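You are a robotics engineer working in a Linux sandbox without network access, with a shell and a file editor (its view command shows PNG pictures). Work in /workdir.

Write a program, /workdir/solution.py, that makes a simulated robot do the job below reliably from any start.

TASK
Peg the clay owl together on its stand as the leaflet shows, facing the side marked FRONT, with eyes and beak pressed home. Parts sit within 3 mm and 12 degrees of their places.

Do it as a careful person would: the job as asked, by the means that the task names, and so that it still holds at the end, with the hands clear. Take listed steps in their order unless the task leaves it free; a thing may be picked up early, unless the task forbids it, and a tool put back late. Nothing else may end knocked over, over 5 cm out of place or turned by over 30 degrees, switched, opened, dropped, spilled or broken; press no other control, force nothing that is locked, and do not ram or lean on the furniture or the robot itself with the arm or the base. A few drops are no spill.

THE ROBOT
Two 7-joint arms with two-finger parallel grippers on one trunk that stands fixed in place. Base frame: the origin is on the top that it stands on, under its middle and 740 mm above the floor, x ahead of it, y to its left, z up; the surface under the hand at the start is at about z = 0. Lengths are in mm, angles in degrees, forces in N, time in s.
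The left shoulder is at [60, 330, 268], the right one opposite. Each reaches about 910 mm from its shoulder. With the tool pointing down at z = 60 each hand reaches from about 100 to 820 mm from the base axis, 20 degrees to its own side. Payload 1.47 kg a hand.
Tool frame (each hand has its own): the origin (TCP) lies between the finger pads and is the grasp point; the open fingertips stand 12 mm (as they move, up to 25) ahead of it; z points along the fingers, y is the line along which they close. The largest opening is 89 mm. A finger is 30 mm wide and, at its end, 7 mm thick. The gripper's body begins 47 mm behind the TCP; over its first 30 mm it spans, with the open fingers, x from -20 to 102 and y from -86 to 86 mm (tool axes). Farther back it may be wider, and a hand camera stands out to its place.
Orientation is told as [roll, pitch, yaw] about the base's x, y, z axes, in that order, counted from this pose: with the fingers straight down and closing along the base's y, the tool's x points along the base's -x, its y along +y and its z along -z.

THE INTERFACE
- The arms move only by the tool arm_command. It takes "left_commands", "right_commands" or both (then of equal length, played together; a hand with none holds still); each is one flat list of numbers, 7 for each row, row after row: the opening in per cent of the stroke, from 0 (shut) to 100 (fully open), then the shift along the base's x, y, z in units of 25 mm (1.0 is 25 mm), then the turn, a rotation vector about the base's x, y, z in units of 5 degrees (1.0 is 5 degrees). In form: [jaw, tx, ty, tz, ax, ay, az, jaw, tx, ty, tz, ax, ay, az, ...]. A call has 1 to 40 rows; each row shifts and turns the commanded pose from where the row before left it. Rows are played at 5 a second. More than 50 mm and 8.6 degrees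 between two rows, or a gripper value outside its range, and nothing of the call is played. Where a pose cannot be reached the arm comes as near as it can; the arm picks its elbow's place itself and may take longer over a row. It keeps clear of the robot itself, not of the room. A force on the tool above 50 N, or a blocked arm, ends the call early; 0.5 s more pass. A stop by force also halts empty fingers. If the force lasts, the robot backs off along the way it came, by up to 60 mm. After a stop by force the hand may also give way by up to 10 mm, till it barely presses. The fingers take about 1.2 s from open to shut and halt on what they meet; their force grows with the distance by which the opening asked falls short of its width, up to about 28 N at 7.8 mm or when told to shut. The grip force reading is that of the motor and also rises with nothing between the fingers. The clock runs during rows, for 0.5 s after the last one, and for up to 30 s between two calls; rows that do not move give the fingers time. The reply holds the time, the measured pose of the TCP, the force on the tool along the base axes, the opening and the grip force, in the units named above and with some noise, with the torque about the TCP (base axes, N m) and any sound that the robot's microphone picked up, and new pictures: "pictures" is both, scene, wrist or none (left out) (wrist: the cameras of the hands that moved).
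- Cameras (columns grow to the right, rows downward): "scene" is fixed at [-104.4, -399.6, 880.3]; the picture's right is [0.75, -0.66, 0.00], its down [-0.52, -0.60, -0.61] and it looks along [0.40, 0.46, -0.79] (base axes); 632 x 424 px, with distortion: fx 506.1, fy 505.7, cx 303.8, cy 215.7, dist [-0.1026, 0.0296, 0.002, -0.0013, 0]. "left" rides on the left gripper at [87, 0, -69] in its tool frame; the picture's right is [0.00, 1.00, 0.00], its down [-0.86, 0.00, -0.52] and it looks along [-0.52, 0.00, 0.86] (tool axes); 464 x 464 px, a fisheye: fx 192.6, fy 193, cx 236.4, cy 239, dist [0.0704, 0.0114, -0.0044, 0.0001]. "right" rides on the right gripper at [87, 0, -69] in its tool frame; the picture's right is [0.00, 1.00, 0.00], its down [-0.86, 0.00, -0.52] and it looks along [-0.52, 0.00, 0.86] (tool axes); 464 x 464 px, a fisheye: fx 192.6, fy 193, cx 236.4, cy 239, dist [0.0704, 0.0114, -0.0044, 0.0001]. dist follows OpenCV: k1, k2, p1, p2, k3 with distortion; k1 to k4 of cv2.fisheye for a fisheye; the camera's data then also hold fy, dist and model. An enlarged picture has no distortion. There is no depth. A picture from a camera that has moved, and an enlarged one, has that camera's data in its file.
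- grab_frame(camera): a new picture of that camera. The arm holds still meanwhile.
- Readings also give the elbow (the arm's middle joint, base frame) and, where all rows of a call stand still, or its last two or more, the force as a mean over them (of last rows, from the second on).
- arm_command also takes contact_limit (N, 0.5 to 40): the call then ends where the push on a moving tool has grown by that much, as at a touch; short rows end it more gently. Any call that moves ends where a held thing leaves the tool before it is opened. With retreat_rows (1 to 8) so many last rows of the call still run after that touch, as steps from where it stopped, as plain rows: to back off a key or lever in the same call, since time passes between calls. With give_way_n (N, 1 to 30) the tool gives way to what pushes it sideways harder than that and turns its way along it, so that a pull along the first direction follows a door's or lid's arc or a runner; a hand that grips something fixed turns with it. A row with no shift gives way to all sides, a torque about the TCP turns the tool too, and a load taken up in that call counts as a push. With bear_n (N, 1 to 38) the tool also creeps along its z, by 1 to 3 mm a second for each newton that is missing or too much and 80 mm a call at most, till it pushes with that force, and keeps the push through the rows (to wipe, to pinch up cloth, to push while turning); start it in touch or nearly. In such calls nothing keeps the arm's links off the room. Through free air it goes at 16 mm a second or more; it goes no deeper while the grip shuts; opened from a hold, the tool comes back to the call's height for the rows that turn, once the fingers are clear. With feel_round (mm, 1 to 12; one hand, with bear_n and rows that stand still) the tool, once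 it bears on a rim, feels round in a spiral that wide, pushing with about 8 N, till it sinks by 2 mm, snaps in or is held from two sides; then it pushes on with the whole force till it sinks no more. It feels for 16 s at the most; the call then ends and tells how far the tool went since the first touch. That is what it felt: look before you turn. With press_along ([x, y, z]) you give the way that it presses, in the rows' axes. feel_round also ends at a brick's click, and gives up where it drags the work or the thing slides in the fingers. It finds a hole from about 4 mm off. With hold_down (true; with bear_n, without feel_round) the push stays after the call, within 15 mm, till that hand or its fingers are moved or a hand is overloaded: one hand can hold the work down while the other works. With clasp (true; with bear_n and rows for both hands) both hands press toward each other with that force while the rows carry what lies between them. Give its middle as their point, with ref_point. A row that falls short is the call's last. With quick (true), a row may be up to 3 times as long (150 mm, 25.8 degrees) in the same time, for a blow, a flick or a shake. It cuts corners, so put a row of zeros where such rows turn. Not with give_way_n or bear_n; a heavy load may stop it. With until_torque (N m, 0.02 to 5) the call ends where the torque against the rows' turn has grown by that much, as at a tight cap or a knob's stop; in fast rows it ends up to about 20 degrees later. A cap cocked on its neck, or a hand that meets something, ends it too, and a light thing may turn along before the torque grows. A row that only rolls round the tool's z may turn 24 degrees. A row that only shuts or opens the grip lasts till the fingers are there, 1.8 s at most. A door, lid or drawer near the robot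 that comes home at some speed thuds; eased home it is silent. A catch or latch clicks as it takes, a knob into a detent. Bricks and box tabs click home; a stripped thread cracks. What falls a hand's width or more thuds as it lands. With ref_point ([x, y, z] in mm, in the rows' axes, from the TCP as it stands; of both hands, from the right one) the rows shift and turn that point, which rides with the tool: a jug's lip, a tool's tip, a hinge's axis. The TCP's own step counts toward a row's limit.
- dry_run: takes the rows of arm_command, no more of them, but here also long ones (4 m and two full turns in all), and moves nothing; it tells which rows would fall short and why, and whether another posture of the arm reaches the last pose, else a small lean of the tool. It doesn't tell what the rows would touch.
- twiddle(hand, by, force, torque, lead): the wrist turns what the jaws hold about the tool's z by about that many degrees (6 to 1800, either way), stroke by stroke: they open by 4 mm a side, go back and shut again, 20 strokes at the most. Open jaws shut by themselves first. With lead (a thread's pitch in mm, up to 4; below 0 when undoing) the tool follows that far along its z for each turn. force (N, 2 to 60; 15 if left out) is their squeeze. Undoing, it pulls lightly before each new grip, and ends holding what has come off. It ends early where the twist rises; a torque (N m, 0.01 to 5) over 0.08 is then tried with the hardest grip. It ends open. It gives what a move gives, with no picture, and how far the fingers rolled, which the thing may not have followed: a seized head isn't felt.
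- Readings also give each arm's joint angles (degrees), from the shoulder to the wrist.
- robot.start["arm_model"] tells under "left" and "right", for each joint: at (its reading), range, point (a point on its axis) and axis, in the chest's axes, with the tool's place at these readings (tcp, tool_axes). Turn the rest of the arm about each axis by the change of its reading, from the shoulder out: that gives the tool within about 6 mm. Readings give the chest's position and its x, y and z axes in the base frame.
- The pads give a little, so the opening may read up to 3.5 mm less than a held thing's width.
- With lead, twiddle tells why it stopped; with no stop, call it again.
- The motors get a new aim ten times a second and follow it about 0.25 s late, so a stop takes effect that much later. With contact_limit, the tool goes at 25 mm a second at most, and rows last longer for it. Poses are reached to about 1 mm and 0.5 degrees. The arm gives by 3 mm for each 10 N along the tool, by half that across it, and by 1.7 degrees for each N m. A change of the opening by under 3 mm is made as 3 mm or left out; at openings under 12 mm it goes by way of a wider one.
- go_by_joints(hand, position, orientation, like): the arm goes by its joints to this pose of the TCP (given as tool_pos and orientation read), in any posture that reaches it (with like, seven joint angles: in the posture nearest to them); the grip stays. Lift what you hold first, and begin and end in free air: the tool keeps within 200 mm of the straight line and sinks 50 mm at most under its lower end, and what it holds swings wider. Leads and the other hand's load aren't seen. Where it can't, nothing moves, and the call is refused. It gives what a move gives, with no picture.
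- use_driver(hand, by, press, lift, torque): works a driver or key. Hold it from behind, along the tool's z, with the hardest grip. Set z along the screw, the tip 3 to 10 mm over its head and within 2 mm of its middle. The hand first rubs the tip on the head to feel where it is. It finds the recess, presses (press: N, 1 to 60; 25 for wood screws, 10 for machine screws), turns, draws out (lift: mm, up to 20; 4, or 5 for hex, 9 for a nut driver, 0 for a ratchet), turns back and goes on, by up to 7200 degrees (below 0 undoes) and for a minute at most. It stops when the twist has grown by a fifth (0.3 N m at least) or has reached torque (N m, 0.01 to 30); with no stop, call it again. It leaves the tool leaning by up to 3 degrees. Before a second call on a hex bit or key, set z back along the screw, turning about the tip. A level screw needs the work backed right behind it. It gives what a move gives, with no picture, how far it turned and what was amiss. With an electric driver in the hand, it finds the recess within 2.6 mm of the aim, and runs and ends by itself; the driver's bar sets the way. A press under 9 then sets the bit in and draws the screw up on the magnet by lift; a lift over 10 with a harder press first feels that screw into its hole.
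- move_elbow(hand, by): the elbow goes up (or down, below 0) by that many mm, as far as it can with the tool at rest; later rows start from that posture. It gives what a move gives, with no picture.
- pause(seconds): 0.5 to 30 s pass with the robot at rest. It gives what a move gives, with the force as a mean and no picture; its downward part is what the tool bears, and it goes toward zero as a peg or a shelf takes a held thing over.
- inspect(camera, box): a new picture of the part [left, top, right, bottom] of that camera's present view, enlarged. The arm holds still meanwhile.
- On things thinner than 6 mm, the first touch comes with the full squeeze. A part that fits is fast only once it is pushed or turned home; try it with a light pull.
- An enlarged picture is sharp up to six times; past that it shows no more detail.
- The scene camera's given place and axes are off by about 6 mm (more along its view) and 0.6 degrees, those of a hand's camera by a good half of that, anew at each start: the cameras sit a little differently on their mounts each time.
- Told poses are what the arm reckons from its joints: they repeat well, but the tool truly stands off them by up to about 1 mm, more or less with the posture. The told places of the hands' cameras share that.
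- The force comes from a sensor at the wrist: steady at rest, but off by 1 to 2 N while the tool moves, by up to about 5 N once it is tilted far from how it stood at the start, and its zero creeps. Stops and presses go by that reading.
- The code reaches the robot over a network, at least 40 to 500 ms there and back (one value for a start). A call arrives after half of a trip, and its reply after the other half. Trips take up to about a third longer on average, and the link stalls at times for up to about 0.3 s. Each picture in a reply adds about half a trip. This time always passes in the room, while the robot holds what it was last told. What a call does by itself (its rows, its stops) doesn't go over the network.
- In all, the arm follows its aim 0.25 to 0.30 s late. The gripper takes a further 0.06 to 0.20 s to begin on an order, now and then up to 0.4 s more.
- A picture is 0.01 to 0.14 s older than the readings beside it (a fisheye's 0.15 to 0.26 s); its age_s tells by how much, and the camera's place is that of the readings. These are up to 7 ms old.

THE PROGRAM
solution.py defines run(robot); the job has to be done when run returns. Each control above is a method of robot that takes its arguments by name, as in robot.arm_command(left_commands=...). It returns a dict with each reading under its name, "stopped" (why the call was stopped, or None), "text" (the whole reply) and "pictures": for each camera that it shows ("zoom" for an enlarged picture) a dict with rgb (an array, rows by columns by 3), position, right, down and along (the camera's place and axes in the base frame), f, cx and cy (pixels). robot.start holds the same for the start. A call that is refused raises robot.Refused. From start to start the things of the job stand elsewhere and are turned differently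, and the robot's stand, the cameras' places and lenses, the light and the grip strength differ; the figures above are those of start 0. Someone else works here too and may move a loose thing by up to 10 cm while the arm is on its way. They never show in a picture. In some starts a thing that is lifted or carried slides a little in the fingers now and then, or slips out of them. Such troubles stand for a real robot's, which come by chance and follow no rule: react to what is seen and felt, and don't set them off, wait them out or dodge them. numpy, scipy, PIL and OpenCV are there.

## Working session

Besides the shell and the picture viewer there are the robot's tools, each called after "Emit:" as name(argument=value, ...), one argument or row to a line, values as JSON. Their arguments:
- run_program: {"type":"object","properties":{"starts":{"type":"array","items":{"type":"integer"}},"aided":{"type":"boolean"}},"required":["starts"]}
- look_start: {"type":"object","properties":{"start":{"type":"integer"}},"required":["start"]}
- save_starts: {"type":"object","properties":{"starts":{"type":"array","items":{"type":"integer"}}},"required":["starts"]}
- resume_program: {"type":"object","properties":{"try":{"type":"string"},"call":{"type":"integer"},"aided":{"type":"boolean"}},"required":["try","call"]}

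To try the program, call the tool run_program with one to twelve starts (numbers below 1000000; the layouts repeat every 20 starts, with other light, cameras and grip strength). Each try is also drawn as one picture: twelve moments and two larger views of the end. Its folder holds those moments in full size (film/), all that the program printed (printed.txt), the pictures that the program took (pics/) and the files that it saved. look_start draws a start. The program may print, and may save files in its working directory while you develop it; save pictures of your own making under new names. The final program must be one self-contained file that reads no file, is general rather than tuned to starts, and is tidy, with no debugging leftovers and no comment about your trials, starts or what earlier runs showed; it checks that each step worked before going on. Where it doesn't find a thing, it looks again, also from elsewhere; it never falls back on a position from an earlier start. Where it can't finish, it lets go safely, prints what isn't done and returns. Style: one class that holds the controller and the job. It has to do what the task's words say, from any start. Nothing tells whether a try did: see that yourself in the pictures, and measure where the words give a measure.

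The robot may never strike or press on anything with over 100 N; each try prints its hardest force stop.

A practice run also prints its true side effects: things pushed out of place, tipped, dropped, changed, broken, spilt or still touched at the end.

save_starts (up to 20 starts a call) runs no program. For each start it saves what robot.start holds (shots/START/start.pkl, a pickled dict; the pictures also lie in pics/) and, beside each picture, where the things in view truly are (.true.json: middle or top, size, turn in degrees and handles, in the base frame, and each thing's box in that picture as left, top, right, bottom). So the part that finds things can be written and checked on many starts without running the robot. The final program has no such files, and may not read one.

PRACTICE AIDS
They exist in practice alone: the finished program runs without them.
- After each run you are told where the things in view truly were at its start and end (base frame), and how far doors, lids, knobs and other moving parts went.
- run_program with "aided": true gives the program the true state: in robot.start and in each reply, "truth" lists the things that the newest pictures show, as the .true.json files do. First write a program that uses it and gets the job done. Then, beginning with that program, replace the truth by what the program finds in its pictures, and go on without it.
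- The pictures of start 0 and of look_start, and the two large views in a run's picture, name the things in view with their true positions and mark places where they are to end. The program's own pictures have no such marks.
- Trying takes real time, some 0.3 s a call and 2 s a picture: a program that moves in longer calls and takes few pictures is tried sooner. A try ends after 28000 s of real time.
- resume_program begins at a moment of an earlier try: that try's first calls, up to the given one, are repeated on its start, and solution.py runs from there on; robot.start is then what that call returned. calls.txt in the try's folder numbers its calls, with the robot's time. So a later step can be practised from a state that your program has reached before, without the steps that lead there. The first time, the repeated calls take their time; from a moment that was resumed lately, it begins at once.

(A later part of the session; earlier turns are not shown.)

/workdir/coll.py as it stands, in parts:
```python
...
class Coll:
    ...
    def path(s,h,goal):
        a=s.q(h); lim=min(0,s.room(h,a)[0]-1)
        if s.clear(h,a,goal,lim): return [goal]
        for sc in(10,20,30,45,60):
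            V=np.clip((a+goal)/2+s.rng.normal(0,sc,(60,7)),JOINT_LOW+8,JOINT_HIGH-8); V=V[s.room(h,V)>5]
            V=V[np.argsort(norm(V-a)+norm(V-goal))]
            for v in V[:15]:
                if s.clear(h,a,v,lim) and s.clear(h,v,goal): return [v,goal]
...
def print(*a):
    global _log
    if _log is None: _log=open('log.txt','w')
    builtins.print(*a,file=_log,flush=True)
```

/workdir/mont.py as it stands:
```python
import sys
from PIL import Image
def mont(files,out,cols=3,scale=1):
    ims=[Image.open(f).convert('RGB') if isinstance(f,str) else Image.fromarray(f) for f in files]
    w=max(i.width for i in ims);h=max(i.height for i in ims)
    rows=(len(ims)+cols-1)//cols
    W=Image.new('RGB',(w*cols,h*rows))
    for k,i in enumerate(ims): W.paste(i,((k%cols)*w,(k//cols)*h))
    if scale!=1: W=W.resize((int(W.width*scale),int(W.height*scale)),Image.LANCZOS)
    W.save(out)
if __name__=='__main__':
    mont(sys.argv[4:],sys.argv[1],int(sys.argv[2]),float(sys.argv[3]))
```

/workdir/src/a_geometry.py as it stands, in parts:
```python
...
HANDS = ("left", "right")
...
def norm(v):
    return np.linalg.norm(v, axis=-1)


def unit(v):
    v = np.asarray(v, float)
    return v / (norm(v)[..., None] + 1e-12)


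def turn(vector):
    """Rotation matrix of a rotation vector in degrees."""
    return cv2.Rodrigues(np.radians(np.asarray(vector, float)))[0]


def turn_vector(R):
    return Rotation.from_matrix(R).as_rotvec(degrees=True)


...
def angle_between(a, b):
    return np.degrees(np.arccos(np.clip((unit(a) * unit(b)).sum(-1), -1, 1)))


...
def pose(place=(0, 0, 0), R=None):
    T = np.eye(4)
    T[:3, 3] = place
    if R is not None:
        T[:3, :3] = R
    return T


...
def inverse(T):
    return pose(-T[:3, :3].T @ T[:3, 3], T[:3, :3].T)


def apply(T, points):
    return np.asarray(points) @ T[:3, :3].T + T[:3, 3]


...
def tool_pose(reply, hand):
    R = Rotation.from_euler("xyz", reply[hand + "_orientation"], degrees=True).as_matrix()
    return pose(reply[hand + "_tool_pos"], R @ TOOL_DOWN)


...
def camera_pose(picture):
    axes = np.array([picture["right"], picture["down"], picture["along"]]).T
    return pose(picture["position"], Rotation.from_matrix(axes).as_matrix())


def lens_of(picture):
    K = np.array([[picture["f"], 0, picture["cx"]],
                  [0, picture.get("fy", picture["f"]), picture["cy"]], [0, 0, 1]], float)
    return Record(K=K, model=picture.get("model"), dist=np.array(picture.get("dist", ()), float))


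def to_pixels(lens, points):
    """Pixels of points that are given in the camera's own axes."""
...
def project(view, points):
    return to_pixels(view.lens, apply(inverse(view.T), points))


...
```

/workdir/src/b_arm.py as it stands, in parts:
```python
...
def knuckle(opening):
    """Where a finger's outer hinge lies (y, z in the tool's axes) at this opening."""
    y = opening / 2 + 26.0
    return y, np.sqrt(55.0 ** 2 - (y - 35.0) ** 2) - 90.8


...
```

View /workdir/v/m.png

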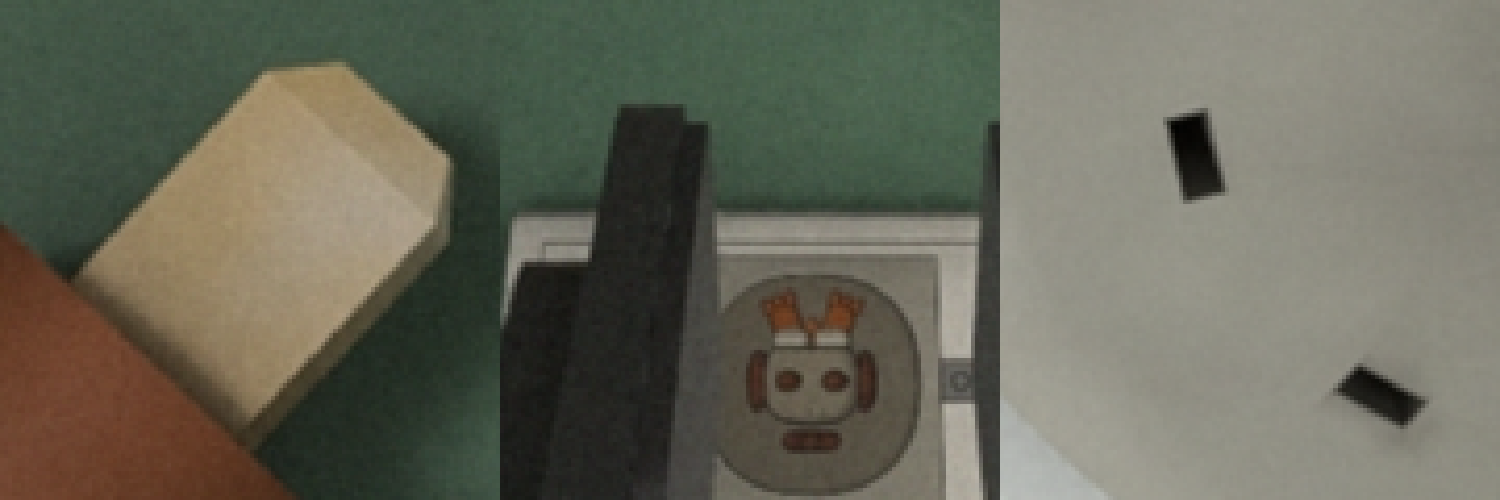

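```bash
cd /workdir; cat > src/c_solids.py <<'EOF'


# ---------------------------------------------------------------- shapes

def all_round(count):
    """Directions spread evenly over the sphere."""
    i = np.arange(count) + 0.5
    z, a = 1 - 2 * i / count, np.pi * (1 + 5 ** 0.5) * i
    return np.c_[np.sqrt(1 - z * z) * np.cos(a), np.sqrt(1 - z * z) * np.sin(a), z]


def lump(centre, radii, powers=(2, 2), turned=(0, 0, 0), floor=None, count=900):
    """Points on a superellipsoid, cut flat below z = floor."""
    d = all_round(count)
    a = np.abs(d)
    size = ((a[:, 0] ** powers[0] + a[:, 1] ** powers[0]) ** (powers[1] / powers[0]) + a[:, 2] ** powers[1])
    points = (d / size[:, None] ** (1 / powers[1]) * radii) @ turn(turned).T + centre
    return points if floor is None else cut(points, -Z, -floor)


def cut(points, normal, offset):
    """The corners of the points' hull, less what lies beyond a plane."""
    faces = ConvexHull(points).simplices
    edges = np.unique(np.sort(np.r_[faces[:, :2], faces[:, 1:], faces[:, ::2]], 1), axis=0)
    over = points @ normal - offset
    i, j = edges[over[edges[:, 0]] * over[edges[:, 1]] < 0].T
    return np.r_[points[over <= 0], points[i] + (points[j] - points[i]) * (over[i] / (over[i] - over[j]))[:, None]]


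def oblong(length, width, z=0.0):
    return np.array([[a * length / 2, b * width / 2, z] for a, b in ((1, 1), (-1, 1), (-1, -1), (1, -1))])


def ring(radius, z=0.0, count=32):
    a = np.arange(count) * 2 * np.pi / count
    return np.c_[radius * np.cos(a), radius * np.sin(a), np.full(count, z)]


def stack(section, *sizes):
    return np.concatenate([section(*size) for size in sizes])


def corners(low, high):
    return np.array(list(product(*zip(low, high))), float)


def piece(points, colour):
    """A convex piece of one colour, with planes that bound it."""
    if len(points) <= 32:
        planes = np.unique(ConvexHull(points).equations.round(4), axis=0)
    else:
        normals = np.r_[all_round(110), np.eye(3), -np.eye(3), ring(1, 0, 16)]
        planes = np.c_[normals, -(points @ normals.T).max(0)]
    middle = (points.min(0) + points.max(0)) / 2
    return Record(points=points, colour=colour, planes=planes, middle=middle, reach=norm(points - middle).max())


def mark(T, rim):
    """A dark opening or spot, lying in the x-y plane of T."""
    return Record(points=apply(T, rim), colour="dark", normal=T[:3, 2], middle=T[:3, 3])


def piece_distance(part, points):
    return (points @ part.planes[:, :3].T + part.planes[:, 3]).max(-1)


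def ray_span(part, eye, points, grown=0.0):
    """Where the rays from the eye enter a piece, as a share of the way to each point (inf: they miss it)."""
    start = part.planes[:, :3] @ eye + part.planes[:, 3] - grown
    rate = (points - eye) @ part.planes[:, :3].T + 1e-12
    cross = -start / rate
    enter = np.where(rate < 0, cross, 0).max(1)
    return np.where(enter < np.where(rate > 0, cross, np.inf).min(1), enter, np.inf)


@lru_cache(None)
def hand_pieces(opening):
    """The gripper and its cameras in the tool's axes; the first two pieces are the pads."""
    y, z = knuckle(opening)
    swing = pose((0, 35, -90.8), turn(X * (40.15 - np.degrees(np.arctan2(y - 35, z + 90.8)))))

    def slab(width, outline):
        return np.array([[x, *p] for x in (-width / 2, width / 2) for p in outline], float)

    pad = np.array([[s * x, b, c] for s in (-1, 1) for b in (-26, -19.5) for x, c in ((15.5, 22), (15.5, 58.5), (13, 61))])
    finger = [pad + (0, y, z),
              slab(15, [(-20, 22), (-14, 22), (-20, 53), (-14, 53)]) + (0, y, z),
              slab(19, [(-21, 22), (-13, 22), (6, 2), (3, -6), (-5, -4), (-21, 12)]) + (0, y, z),
              slab(28, [(14, -77), (26, -80), (y - 22, z + 18), (y - 9, z + 12), (y - 13, z + 22)]),
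              apply(swing, slab(13, [(0, 0), (10, -8), (52, 14), (51, 24), (40, 47), (30, 44)]))]
    body = stack(oblong, (76, 76, -150), (66, 100, -105), (44, 106, -62), (34, 92, -47))
    lens = pose((87, 0, -69), turn(Y * -31))
    return ([piece(p * [1, side, 1], "black") for p in finger for side in (1, -1)]
            + [piece(body, "white"), piece(corners((-53, -16, -109), (-29, 16, -68)), "black"),
               piece(apply(lens, corners((-13, -13, -25), (13, 13, 0))), "camera"),
               piece(slab(13, [(28, -116), (28, -102), (90, -72), (90, -86)]), "camera")])
EOF
cat > src/e_vision.py <<'EOF'


# ---------------------------------------------------------------- seeing

TABLE_TINT = np.array([-0.27, -0.11])  # log of red and of blue over green, where the grey clay has none


def ramp(value, low, high):
    return np.clip((value - low) / (high - low), 0, 1)


def tints(rgb):
    logs = np.log(rgb + 4.0)
    return logs[..., 0] - logs[..., 1], logs[..., 2] - logs[..., 1], rgb[..., 1]


def likeness(rgb, colour):
    """How well white-balanced pixels match a named colour, from 0 to 1."""
    red, blue, light = tints(rgb)
    if colour == "green":
        return ramp(red, -0.09, -0.17) * ramp(blue, 0.14, 0.06)
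    if colour == "brown":
        return ramp(red, 0.22, 0.34) * ramp(blue + red, -0.25, -0.1)
    if colour == "orange":
        return ramp(red, 0.24, 0.38) * ramp(blue + red, 0.0, -0.12)
    if colour == "red":
        return ramp(red, 0.22, 0.34)
    if colour == "wood":
        return ramp(red, -0.08, -0.01) * ramp(red, 0.32, 0.22) * ramp(blue, -0.03, -0.11)
    if colour == "grey":
        return ramp(red, -0.15, -0.08) * ramp(red, 0.2, 0.12) * ramp(blue, -0.2, -0.1) * ramp(light, 20, 36)
    return ramp(light, 62, 42) * ramp(np.abs(red), 0.2, 0.12)


def sample(image, pixels):
    pixels = np.asarray(pixels, np.float32)
    return cv2.remap(image, pixels[..., 0], pixels[..., 1], cv2.INTER_LINEAR, borderMode=cv2.BORDER_REPLICATE)


def rim_points(points, pixels, spacing):
    """Evenly spaced points on the outline of a convex piece, and their outward normals in the picture."""
    hull = cv2.convexHull(pixels.astype(np.float32), returnPoints=False)[:, 0]
    after = np.roll(hull, -1)
    sides = pixels[after] - pixels[hull]
    ends = np.cumsum(norm(sides))
    count = int(np.clip(ends[-1] / spacing, 10, 160))
    along = (np.arange(count) + 0.5) * ends[-1] / count
    i = np.searchsorted(ends, along)
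    share = ((ends[i] - along) / (norm(sides[i]) + 1e-9))[:, None]
    return share * points[hull[i]] + (1 - share) * points[after[i]], unit(sides[i][:, ::-1] * [1, -1])


def hidden(eye, points, solids, grown=0.4, slack=1.0):
    """Which points the solids, a list of (pose, pieces), hide from the eye."""
    out = np.zeros(len(points), bool)
    length = norm(points - eye)
    for T, pieces in solids:
        into = inverse(T)
        start, ends = apply(into, eye), apply(into, points)
        ways = (ends - start) / length[:, None]
        for part in pieces:
            to = part.middle - start
            if part.colour == "camera" and norm(to) < 70:
                continue
            along = np.clip(ways @ to, 0, length)
            near = ~out & (to @ to - along * (2 * (ways @ to) - along) < (part.reach + grown) ** 2)
            if near.any():
                out[near] = ray_span(part, start, ends[near], grown) < 1 - slack / length[near]
    return out


def outline(shape, T, view, solids=(), spacing=5.0):
    """The visible edge points of a shape at T, in its own axes, with their normals and colours."""
    into = inverse(view.T) @ T
    eye = inverse(into)[:3, 3]
    found = [(np.zeros((0, shape.pieces[0].points.shape[1])), np.zeros((0, 2)), np.zeros(0, "U6"))]
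    for part in shape.pieces + shape.marks:
        if part.colour is None or part.colour == "dark" and unit(eye - part.middle) @ part.normal < 0.2:
            continue
        pixels = to_pixels(view.lens, apply(into, part.points[:, :3]))
        points, normals = rim_points(part.points, pixels, spacing / (2 if part.colour in ("dark", "wood") else 1))
        keep = np.ones(len(points), bool)
        for other in shape.pieces:
            if part.colour == "dark":
                lifted = points[:, :3] + part.normal * 1.5
                if piece_distance(other, part.middle) > 0.5:
                    keep &= ray_span(other, eye, lifted, 1.0) > 1
            elif other is not part:
                keep &= ray_span(other, eye, points[:, :3]) > (1e6 if other.colour == part.colour else 1)
        found.append((points[keep], normals[keep], np.full(keep.sum(), part.colour, "U6")))
    points, normals, colours = map(np.concatenate, zip(*found))
    pixels = to_pixels(view.lens, apply(into, points[:, :3]))
    keep = ((pixels > 4) & (pixels < np.array(view.rgb.shape[1::-1]) - 5)).all(1)
    keep[keep] = ~hidden(view.T[:3, 3], apply(T, points[keep, :3]), solids)
    return points[keep], normals[keep], colours[keep]


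def find_edges(view, pixels, normals, colours, reach):
    """How far along each normal the edge lies in the picture, and how sure that is."""
    steps = np.arange(-reach - 4, reach + 5)
    lines = pixels[:, None] + steps[:, None] * normals[:, None]
    beside = (normals[:, ::-1] * [1, -1])[:, None]
    profile = sum(sample(view.rgb, lines + k * beside) for k in (-1, 0, 1)) / 3
    wide = (profile[:, :-1] + profile[:, 1:]) / 2
    inner, outer = wide[:, :-7], wide[:, 7:]
    slope = norm(profile[:, 2:] - profile[:, :-2])
    peak = slope[:, 3:-3]
    score = np.zeros_like(peak)
    for colour in set(colours):
        k = colours == colour
        if colour == "dark":
            score[k] = ramp(np.log((outer[k, :, 1] + 8) / (profile[k, 2:-6, 1] + 8)), 0.15, 0.6)
        else:
            score[k] = likeness(inner[k], colour) * (1 - 0.7 * likeness(outer[k], colour))
    score *= (peak >= slope[:, 2:-4]) & (peak >= slope[:, 4:-2])
    score *= ramp(peak, 5, 20) * np.sqrt(peak / (peak.max(1, keepdims=True) + 1e-6))
    best = (score * np.exp(-0.7 * (steps[4:-4] / reach) ** 2)).argmax(1)
    rows = np.arange(len(best))
    a, b, c = (slope[rows, best + k] for k in (2, 3, 4))
    return steps[best + 4] + np.clip((c - a) / (4 * b - 2 * a - 2 * c + 1e-6), -0.5, 0.5), score[rows, best]


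def pixel_pull(view, points, normals):
    """Pixels of points in a view without distortion, and how each moves along its normal as its point moves."""
    local = apply(inverse(view.T), points)
    a = np.c_[normals, -(normals * local[:, :2]).sum(1) / local[:, 2]] * (view.lens.K[0, 0] / local[:, 2:])
    return to_pixels(view.lens, local), a @ view.T[:3, :3].T
EOF
cat > off.py <<'EOF'
"offline helpers"
import glob,pickle,time,sys
for f in sorted(glob.glob('/workdir/src/[a-e]_*.py')): exec(compile(open(f).read(),f,'exec'))
from mont import mont
np.set_printoptions(precision=2,suppress=True,linewidth=200)
from PIL import Image
import os
_g={}
def gains(run,h):
    if (run,h) not in _g:
        im=cv2.blur(np.array(Image.open(f'{run}/pics/000_{h}.png').convert('RGB')).astype(np.float32),(5,5))
        r,b,l=tints(im); m=(r<-.12)&(b<-.05)&(l>50)
        _g[run,h]=np.exp([TABLE_TINT[0]-np.median(r[m]),0,TABLE_TINT[1]-np.median(b[m])])*110/np.median(l[m])
    return _g[run,h]
def load(pat):
    out=[]
    for f in sorted(glob.glob(pat+'.pkl')):
        z=pickle.load(open(f,'rb')); run=os.path.dirname(f); r=z['reply']
        out.append(Record(rgb=(z['rgb']*gains(run,z['hand'])).astype(np.float32),T=camera_pose(z),told=camera_pose(z),lens=lens_of(z),hand=z['hand'],name=f,run=run,reply=r,
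            hands=[(tool_pose(r,h),hand_pieces(round(r[h+'_width']))) for h in HANDS]))
    return out
def draw(view,items,scale=1,solids=None):
    im=cv2.resize(np.clip(view.rgb*1.2,0,255).astype(np.uint8),None,fx=scale,fy=scale)
    for sh,T in items:
        P,N,C=outline(sh,T,view,view.hands if solids is None else solids)
        for u,c in zip(project(view,apply(T,P[:,:3])),C):
            cv2.circle(im,tuple(np.round((u+.5)*scale-.5).astype(int)),1,(255,0,0) if c=='dark' else (0,255,255),-1)
    return im
EOF
cat > t1.py <<'EOF'
from off import *
ims=[]
for n in 'grip_0_100_a grip_90_100_a grip_45_25_a grip_0_25_b grip_90_25_b own_0_25'.split():
    v=load('runs/005_start1/'+n)[0];T,P=v.hands[1]
    im=np.clip(v.rgb**.7*5,0,255).astype(np.uint8)
    for p in P:
        if 'own' in n and p not in P[:10]: continue
        cv2.polylines(im,[cv2.convexHull((project(v,apply(T,p.points))*16).astype(np.int32))],True,(255,0,0),1,cv2.LINE_AA,4)
    ims.append(im); print(v.reply['right_width'])
mont(ims,'v/m.png',3,1.2)
for run,h in(('004_start0','left'),('004_start0','right')):
    M=[inverse(tool_pose(v.reply,h))@v.T for v in load(f'runs/{run}/*') if v.hand==h]
    a=np.array([np.r_[m[:3,3],turn_vector(m[:3,:3]@M[0][:3,:3].T)] for m in M]);print(a.mean(0),a.std(0))
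EOF
sed -i "s/p not in P\[:10\]/not any(p is k for k in P[:10])/" t1.py; python3 t1.py
```

```text
88.7
88.7
22.0
22.0
22.0
22.0
[ 86.7   -0.07 -69.06  -0.09   0.05  -0.05] [0.43 0.51 0.26 0.04 0.04 0.03]
[ 86.73   0.02 -69.32   0.     0.02   0.  ] [0.57 0.6  0.34 0.04 0.03 0.03]
```

View /workdir/v/m.png

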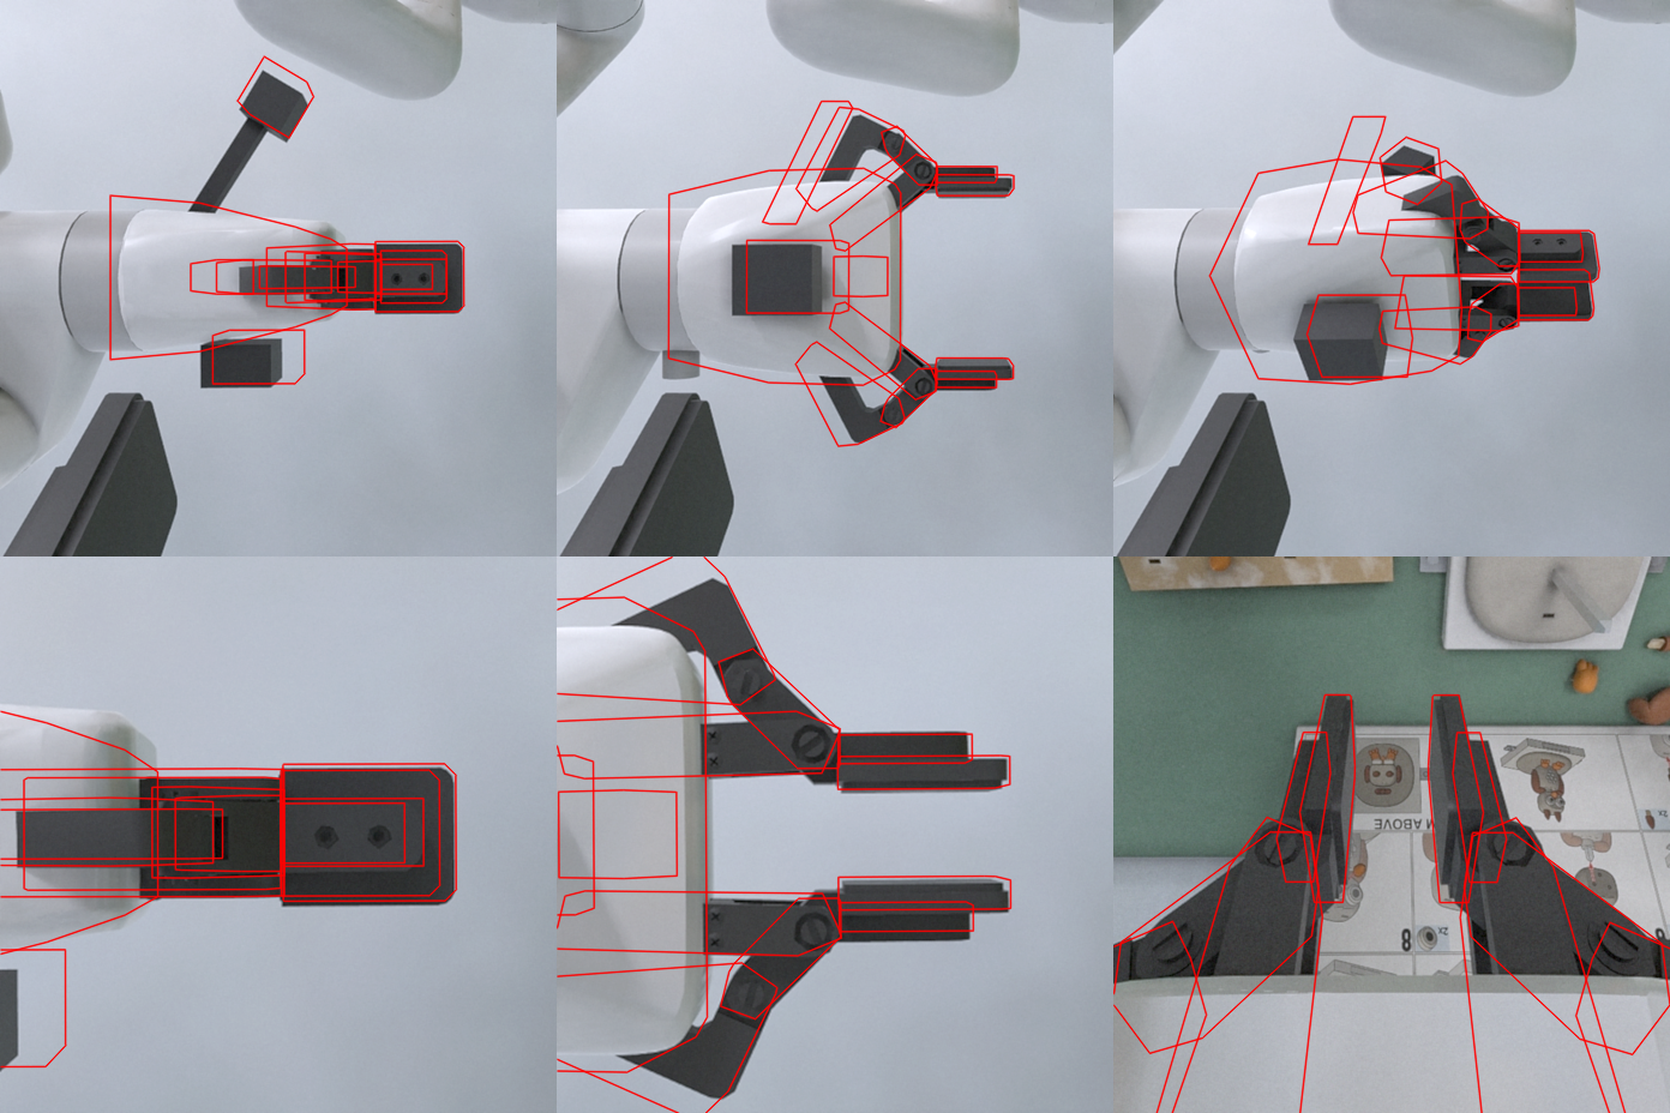

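```bash
cd /workdir; python3 - <<'EOF'
s=open('src/c_solids.py').read()
a=s.index('    body = stack(oblong')
s=s[:a]+'''    body = np.r_[ring(40, -150, 12), stack(oblong, (62, 50, -105), (44, 96, -105), (42, 102, -60), (32, 90, -47.5))]
    lens = pose((87, 0, -69), turn(Y * -31))
    strut = slab(13, [(28, -122), (28, -107), (85, -73), (85, -88)])[:, [1, 0, 2]]
    return ([piece(p * [1, side, 1], "black") for p in finger for side in (1, -1)]
            + [piece(body, "white"), piece(corners((-55, -16, -116), (-29, 16, -79)), "black"),
               piece(apply(lens, corners((-13, -13, -25), (13, 13, 2))), "camera"), piece(strut, "camera")])
'''
s=s.replace('((15.5, 22), (15.5, 58.5), (13, 61))','((15.2, 22), (15.2, 58.5), (13, 60.8))').replace("(y - 22, z + 18), (y - 9, z + 12), (y - 13, z + 22)]","(y - 22, z + 19), (y - 8, z + 13), (y - 13, z + 23)]").replace("slab(28,","slab(29,")
open('src/c_solids.py','w').write(s)
EOF
cat >> off.py <<'EOF'
from scipy.optimize import least_squares
def shapefit(make,p0,groups,reaches=(20,12,8,5,3,3),sig=None,viewsig=(.5,.05),mounts=None,fitmount=True,verbose=True,rot=5):
    """groups: list of Record(T,views). make(p)->shape. index-free: derivative through nearest vertices"""
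    p=np.array(p0,float); n=len(p); sig=np.full(n,2.) if sig is None else np.array(sig,float)
    views=[v for g in groups for v in g.views]
    keys=sorted({(v.run,v.hand) for v in views}); mounts={} if mounts is None else mounts
    for k in keys: mounts.setdefault(k,np.eye(4))
    for v in views:
        if not hasattr(v,'off'): v.off=np.zeros(6)
    def place(v):
        T=v.told@mounts[v.run,v.hand]; v.T=pose(T[:3,3]+v.off[:3],turn(v.off[3:])@T[:3,:3])
    N=n+6*(len(groups)+len(views)+len(keys)); rad=np.pi/180
    for reach in reaches:
        sh=make(p); parts=sh.pieces+sh.marks; D=[[] for _ in parts]
        for i in range(n):
            for eps in(1e-5,-1e-5,1e-7):
                q=p.copy(); q[i]+=eps; s2=make(q)
                if all(a.points.shape==b.points.shape and np.abs(a.points-b.points).max()<1e-2 for a,b in zip(parts,s2.pieces+s2.marks)): break
            for d,a,b in zip(D,parts,s2.pieces+s2.marks): d.append((b.points-a.points)/eps if a.points.shape==b.points.shape and np.abs(a.points-b.points).max()<1e-2 else 0*a.points)
        for d,a in zip(D,parts): a.points=np.concatenate([a.points]+d,1)
        H=np.zeros((N,N));G=np.zeros(N);res=[];iv=0
        for ig,g in enumerate(groups):
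            for v in g.views:
                place(v); P,Nn,C=outline(sh,g.T,v,v.hands+getattr(g,'solids',[]))
                if len(P):
                    W=apply(g.T,P[:,:3]); u,a=pixel_pull(v,W,Nn); d,w=find_edges(v,u,Nn,C,reach)
                    res.append(d[w>.3]); v.res=d[w>.3]; w=w/(1+(d/(reach/4))**2)*np.where(C=='dark',2,1)
                    J=np.zeros((len(P),N)); J[:,:n]=np.einsum('pkj,pj->pk',P[:,3:].reshape(len(P),n,3),a@g.T[:3,:3])
                    o=n+6*ig; J[:,o:o+6]=np.c_[a,np.cross(W-g.T[:3,3],a)*rad]
                    Jv=-np.c_[a,np.cross(W-v.T[:3,3],a)*rad]; o=n+6*(len(groups)+iv); J[:,o:o+6]=Jv
                    o=n+6*(len(groups)+len(views)+keys.index((v.run,v.hand))); J[:,o:o+6]=np.c_[Jv[:,:3]@v.T[:3,:3],Jv[:,3:]@v.T[:3,:3]]
                    H+=J.T@(J*w[:,None]);G+=J.T@(w*d)
                iv+=1
        pr=np.r_[sig,[5,5,5,rot,rot,5]*len(groups),([viewsig[0]]*3+[viewsig[1]]*3)*len(views),([3]*3+[.4]*3 if fitmount else [1e-4]*6)*len(keys)]**-2.
        x0=np.r_[p-p0,np.zeros(6*len(groups)),np.concatenate([v.off for v in views]),np.zeros(6*len(keys))]
        x=np.linalg.solve(H+np.diag(pr),G-pr*x0); p+=x[:n]; x=x[n:].reshape(-1,6)
        for g,d in zip(groups,x): g.T=pose(g.T[:3,3]+d[:3],turn(d[3:])@g.T[:3,:3])
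        for v,d in zip(views,x[len(groups):]): v.off+=d
        for k,d in zip(keys,x[len(groups)+len(views):]): mounts[k]=mounts[k]@pose(d[:3],turn(d[3:]))
        for v in views: place(v)
    res=np.concatenate(res)
    if verbose:
        print('n',len(res),'med',np.median(np.abs(res)).round(2),'p90',np.percentile(np.abs(res),90).round(2),'p',p.round(2).tolist())
        for g in groups: print('  T',g.T[:3,3],'tilt',angle_between(g.T[:3,2],Z).round(1),'x',g.T[:3,0])
        print('  off std',np.std([v.off for v in views],0))
        if fitmount:
            for k in keys: print('  ',k,mounts[k][:3,3],turn_vector(mounts[k][:3,:3]))
    return p,mounts
def at(x,y,z,yaw=0): return pose((x,y,z),turn(Z*yaw))
EOF
cat > t2.py <<'EOF'
from off import *
# ortho views of the stand
ims=[]
for pat,S in(('runs/004_start0/stand_*_[58]?',(360,50)),('runs/005_start1/standR_*_[568]?',(360,0))):
  V=load(pat)
  for z in (18,30,34):
    g=np.arange(-90,90,.4);P=np.stack(np.broadcast_arrays(S[0]+g[None,:],S[1]-g[:,None],z),-1)
    im=np.mean([sample(v.rgb,project(v,P)) for v in V],0).astype(np.uint8)
    im[::25,::5]=(255,0,0);im[::5,::25]=(255,0,0);ims.append(im)
mont(ims,'v/m.png',3)
EOF
python3 t2.py
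```

```text
(no output)
```

View /workdir/v/m.png

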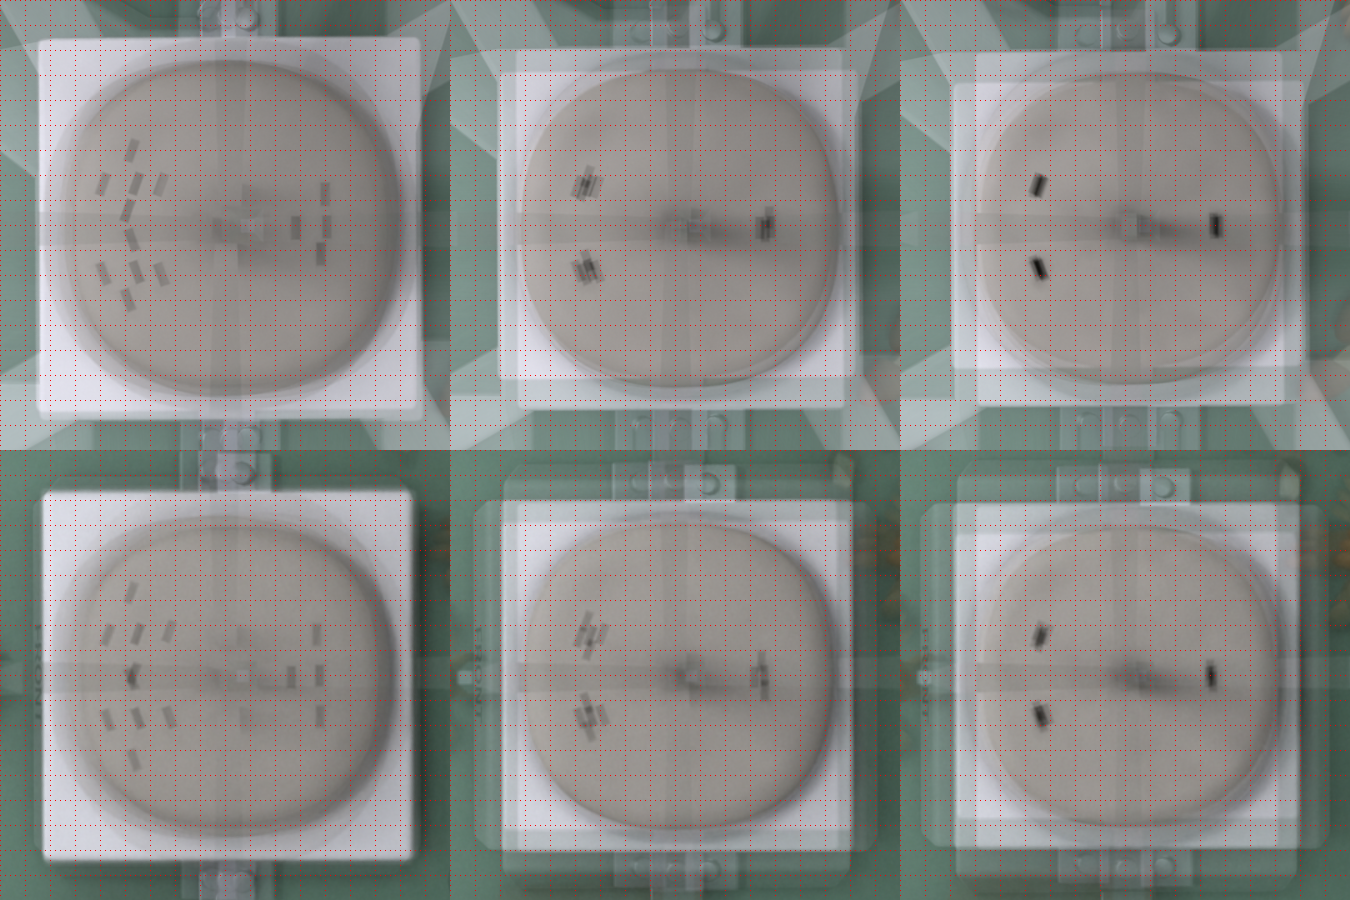

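```bash
cd /workdir; cat > t2.py <<'EOF'
from off import *
def stand(p):
    fx,fy,fa,tx,L,W,pw,ph,pt,ptop,px,pl,pz=p
    return Record(pieces=[piece(stack(oblong,(pw,pw,25),(pw,pw,ph),(pt,pt,ptop)),'grey'),piece(corners((px-pl,-pl,0),(px+pl,pl,pz)),None),piece(stack(ring,(66,20),(50,34))+(px,0,0),None)],
      marks=[mark(at(fx,s*fy,34,90-s*fa*10),oblong(L,W)) for s in(1,-1)]+[mark(at(tx,0,34,90),oblong(L,W))])
p0=[-39,16.5,2,30.5,9,4,8,110,4,115,-5,75,20]
for mode in('cam','tool'):
  G=[Record(T=at(365,50,0),views=load('runs/004_start0/stand_*')),Record(T=at(365,0,0),views=load('runs/005_start1/stand?_*'))]
  for g in G:
    for v in g.views:
        if mode=='tool': v.told=pose((tool_pose(v.reply,v.hand)@[86.7,0,-69.2,1])[:3],v.told[:3,:3])
  p,m=shapefit(stand,p0,G,sig=[2]*7+[10,2,10,1,1,1],reaches=(20,20,12,12,8,8,5,3,3,3),viewsig=(.7,.07))
mont([draw(v,[(stand(p),G[0].T)]) for v in G[0].views[:4]],'v/m.png',4,.9)
EOF
python3 t2.py
```

```text
n 2105 med 0.07 p90 0.24 p [-34.27, 15.64, 2.0, 33.21, 8.15, 3.26, 7.9, 111.26, 6.93, 113.86, -5.0, 75.0, 20.0]
  T [360.58  49.77   2.46] tilt 0.0 x [ 1.  0. -0.]
  T [360.08  -0.08   2.73] tilt 0.1 x [1. 0. 0.]
  off std [0.29 0.19 0.21 0.01 0.02 0.01]
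   ('runs/004_start0', 'left') [ 0.75  0.61 10.35] [-0.14  0.06  0.25]
   ('runs/005_start1', 'left') [-1.55 -0.45 -1.8 ] [-0.03  0.21  0.28]
   ('runs/005_start1', 'right') [-1.09 -0.44  1.12] [0.01 0.07 0.06]
n 2105 med 0.07 p90 0.24 p [-34.72, 15.85, 2.0, 33.66, 8.26, 3.3, 8.0, 112.3, 6.37, 115.16, -5.0, 75.0, 20.0]
  T [359.95  50.03   2.69] tilt 0.0 x [ 1.  0. -0.]
  T [360.04   0.13   2.76] tilt 0.1 x [1. 0. 0.]
  off std [0.13 0.2  0.16 0.01 0.01 0.  ]
   ('runs/004_start0', 'left') [0.77 0.73 7.4 ] [-0.15  0.05  0.25]
   ('runs/005_start1', 'left') [-1.52 -0.29 -4.98] [-0.02  0.2   0.28]
   ('runs/005_start1', 'right') [-0.78 -0.38 -2.48] [0.02 0.05 0.07]
```

View /workdir/v/m.png

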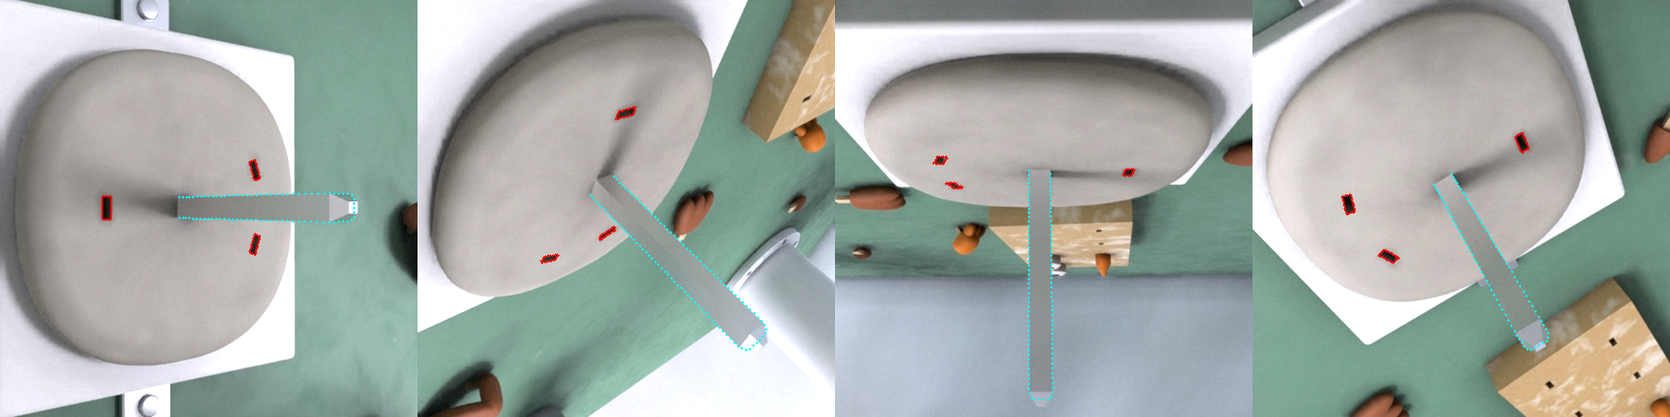

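```bash
cd /workdir
cat > t2.py <<'EOF'
from off import *
def stand(p):
    L,W,pw,ph,pt,ptop,px,pl,pz=p
    return Record(pieces=[piece(stack(oblong,(pw,pw,25),(pw,pw,ph),(pt,pt,ptop)),'grey'),piece(corners((px-pl,-pl,0),(px+pl,pl,pz)),None),piece(stack(ring,(66,20),(50,36.7))+(px,0,0),None)],
      marks=[mark(at(-35,s*16,36.7,90-s*20),oblong(L,W)) for s in(1,-1)]+[mark(at(34,0,36.7,90),oblong(L,W))])
p0=[8.3,3.3,8,114,4,119,0,75,20]
G=[Record(T=at(360,50,0),views=load('runs/004_start0/stand_*')),Record(T=at(360,0,0),views=load('runs/005_start1/stand?_*'))]
p,m=shapefit(stand,p0,G,reaches=(20,12,8,8,5,3,3,3),viewsig=(.3,.03))
pickle.dump(m,open('mounts.pkl','wb'))
def plate(p):
    a,b,z,r,h,e1,e2,zc=p
    return Record(pieces=[piece(corners((-a,-b,0),(a,b,z)),'grey')],marks=[])
for g in G: g.T0=g.T.copy()
p2,_=shapefit(plate,[75,75,20,66,14,2.5,3,23],G,mounts=dict(m),fitmount=False,viewsig=(.3,.03),rot=.01)
mound=Record(pieces=[piece(lump((0,0,23),(66,66,14),(2.5,3)),'grey')],marks=[])
mont([draw(v,[(stand(p),G[0].T0),(plate(p2),G[0].T),(mound,G[0].T0)]) for v in G[0].views[:4]],'v/m.png',4,.9)
EOF
python3 - <<'EOF'
s=open('/workdir/off.py').read()
s=s.replace("    return out\ndef draw","        v=out[-1]\n        if v.hand!='scene': v.told=pose((tool_pose(r,v.hand)@[86.7,0,-69.2,1])[:3],v.told[:3,:3]); v.T=v.told@MOUNTS.get((run,v.hand),np.eye(4))\n    return out\nMOUNTS=pickle.load(open('mounts.pkl','rb')) if os.path.exists('mounts.pkl') else {}\ndef draw")
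open('/workdir/off.py','w').write(s)
EOF
python3 t2.py
```

```text
n 2125 med 0.07 p90 0.22 p [8.33, 3.33, 8.07, 116.17, 2.94, 121.24, 0.0, 75.0, 20.0]
  T [359.92  50.02  -0.19] tilt 0.0 x [ 1.  0. -0.]
  T [360.01   0.14  -0.  ] tilt 0.1 x [1. 0. 0.]
  off std [0.14 0.16 0.15 0.01 0.01 0.  ]
   ('runs/004_start0', 'left') [0.67 0.67 5.49] [-0.15  0.08  0.24]
   ('runs/005_start1', 'left') [-1.36 -0.25 -7.1 ] [-0.02  0.16  0.3 ]
   ('runs/005_start1', 'right') [-0.98 -0.57 -4.85] [-0.01  0.11  0.07]
n 2399 med 0.09 p90 0.47 p [74.48, 74.45, 17.77, 66.0, 14.0, 2.5, 3.0, 23.0]
  T [359.88  49.98   1.79] tilt 0.0 x [ 1.  0. -0.]
  T [359.99   0.08   2.03] tilt 0.1 x [1. 0. 0.]
  off std [0.18 0.26 0.21 0.01 0.01 0.01]
```

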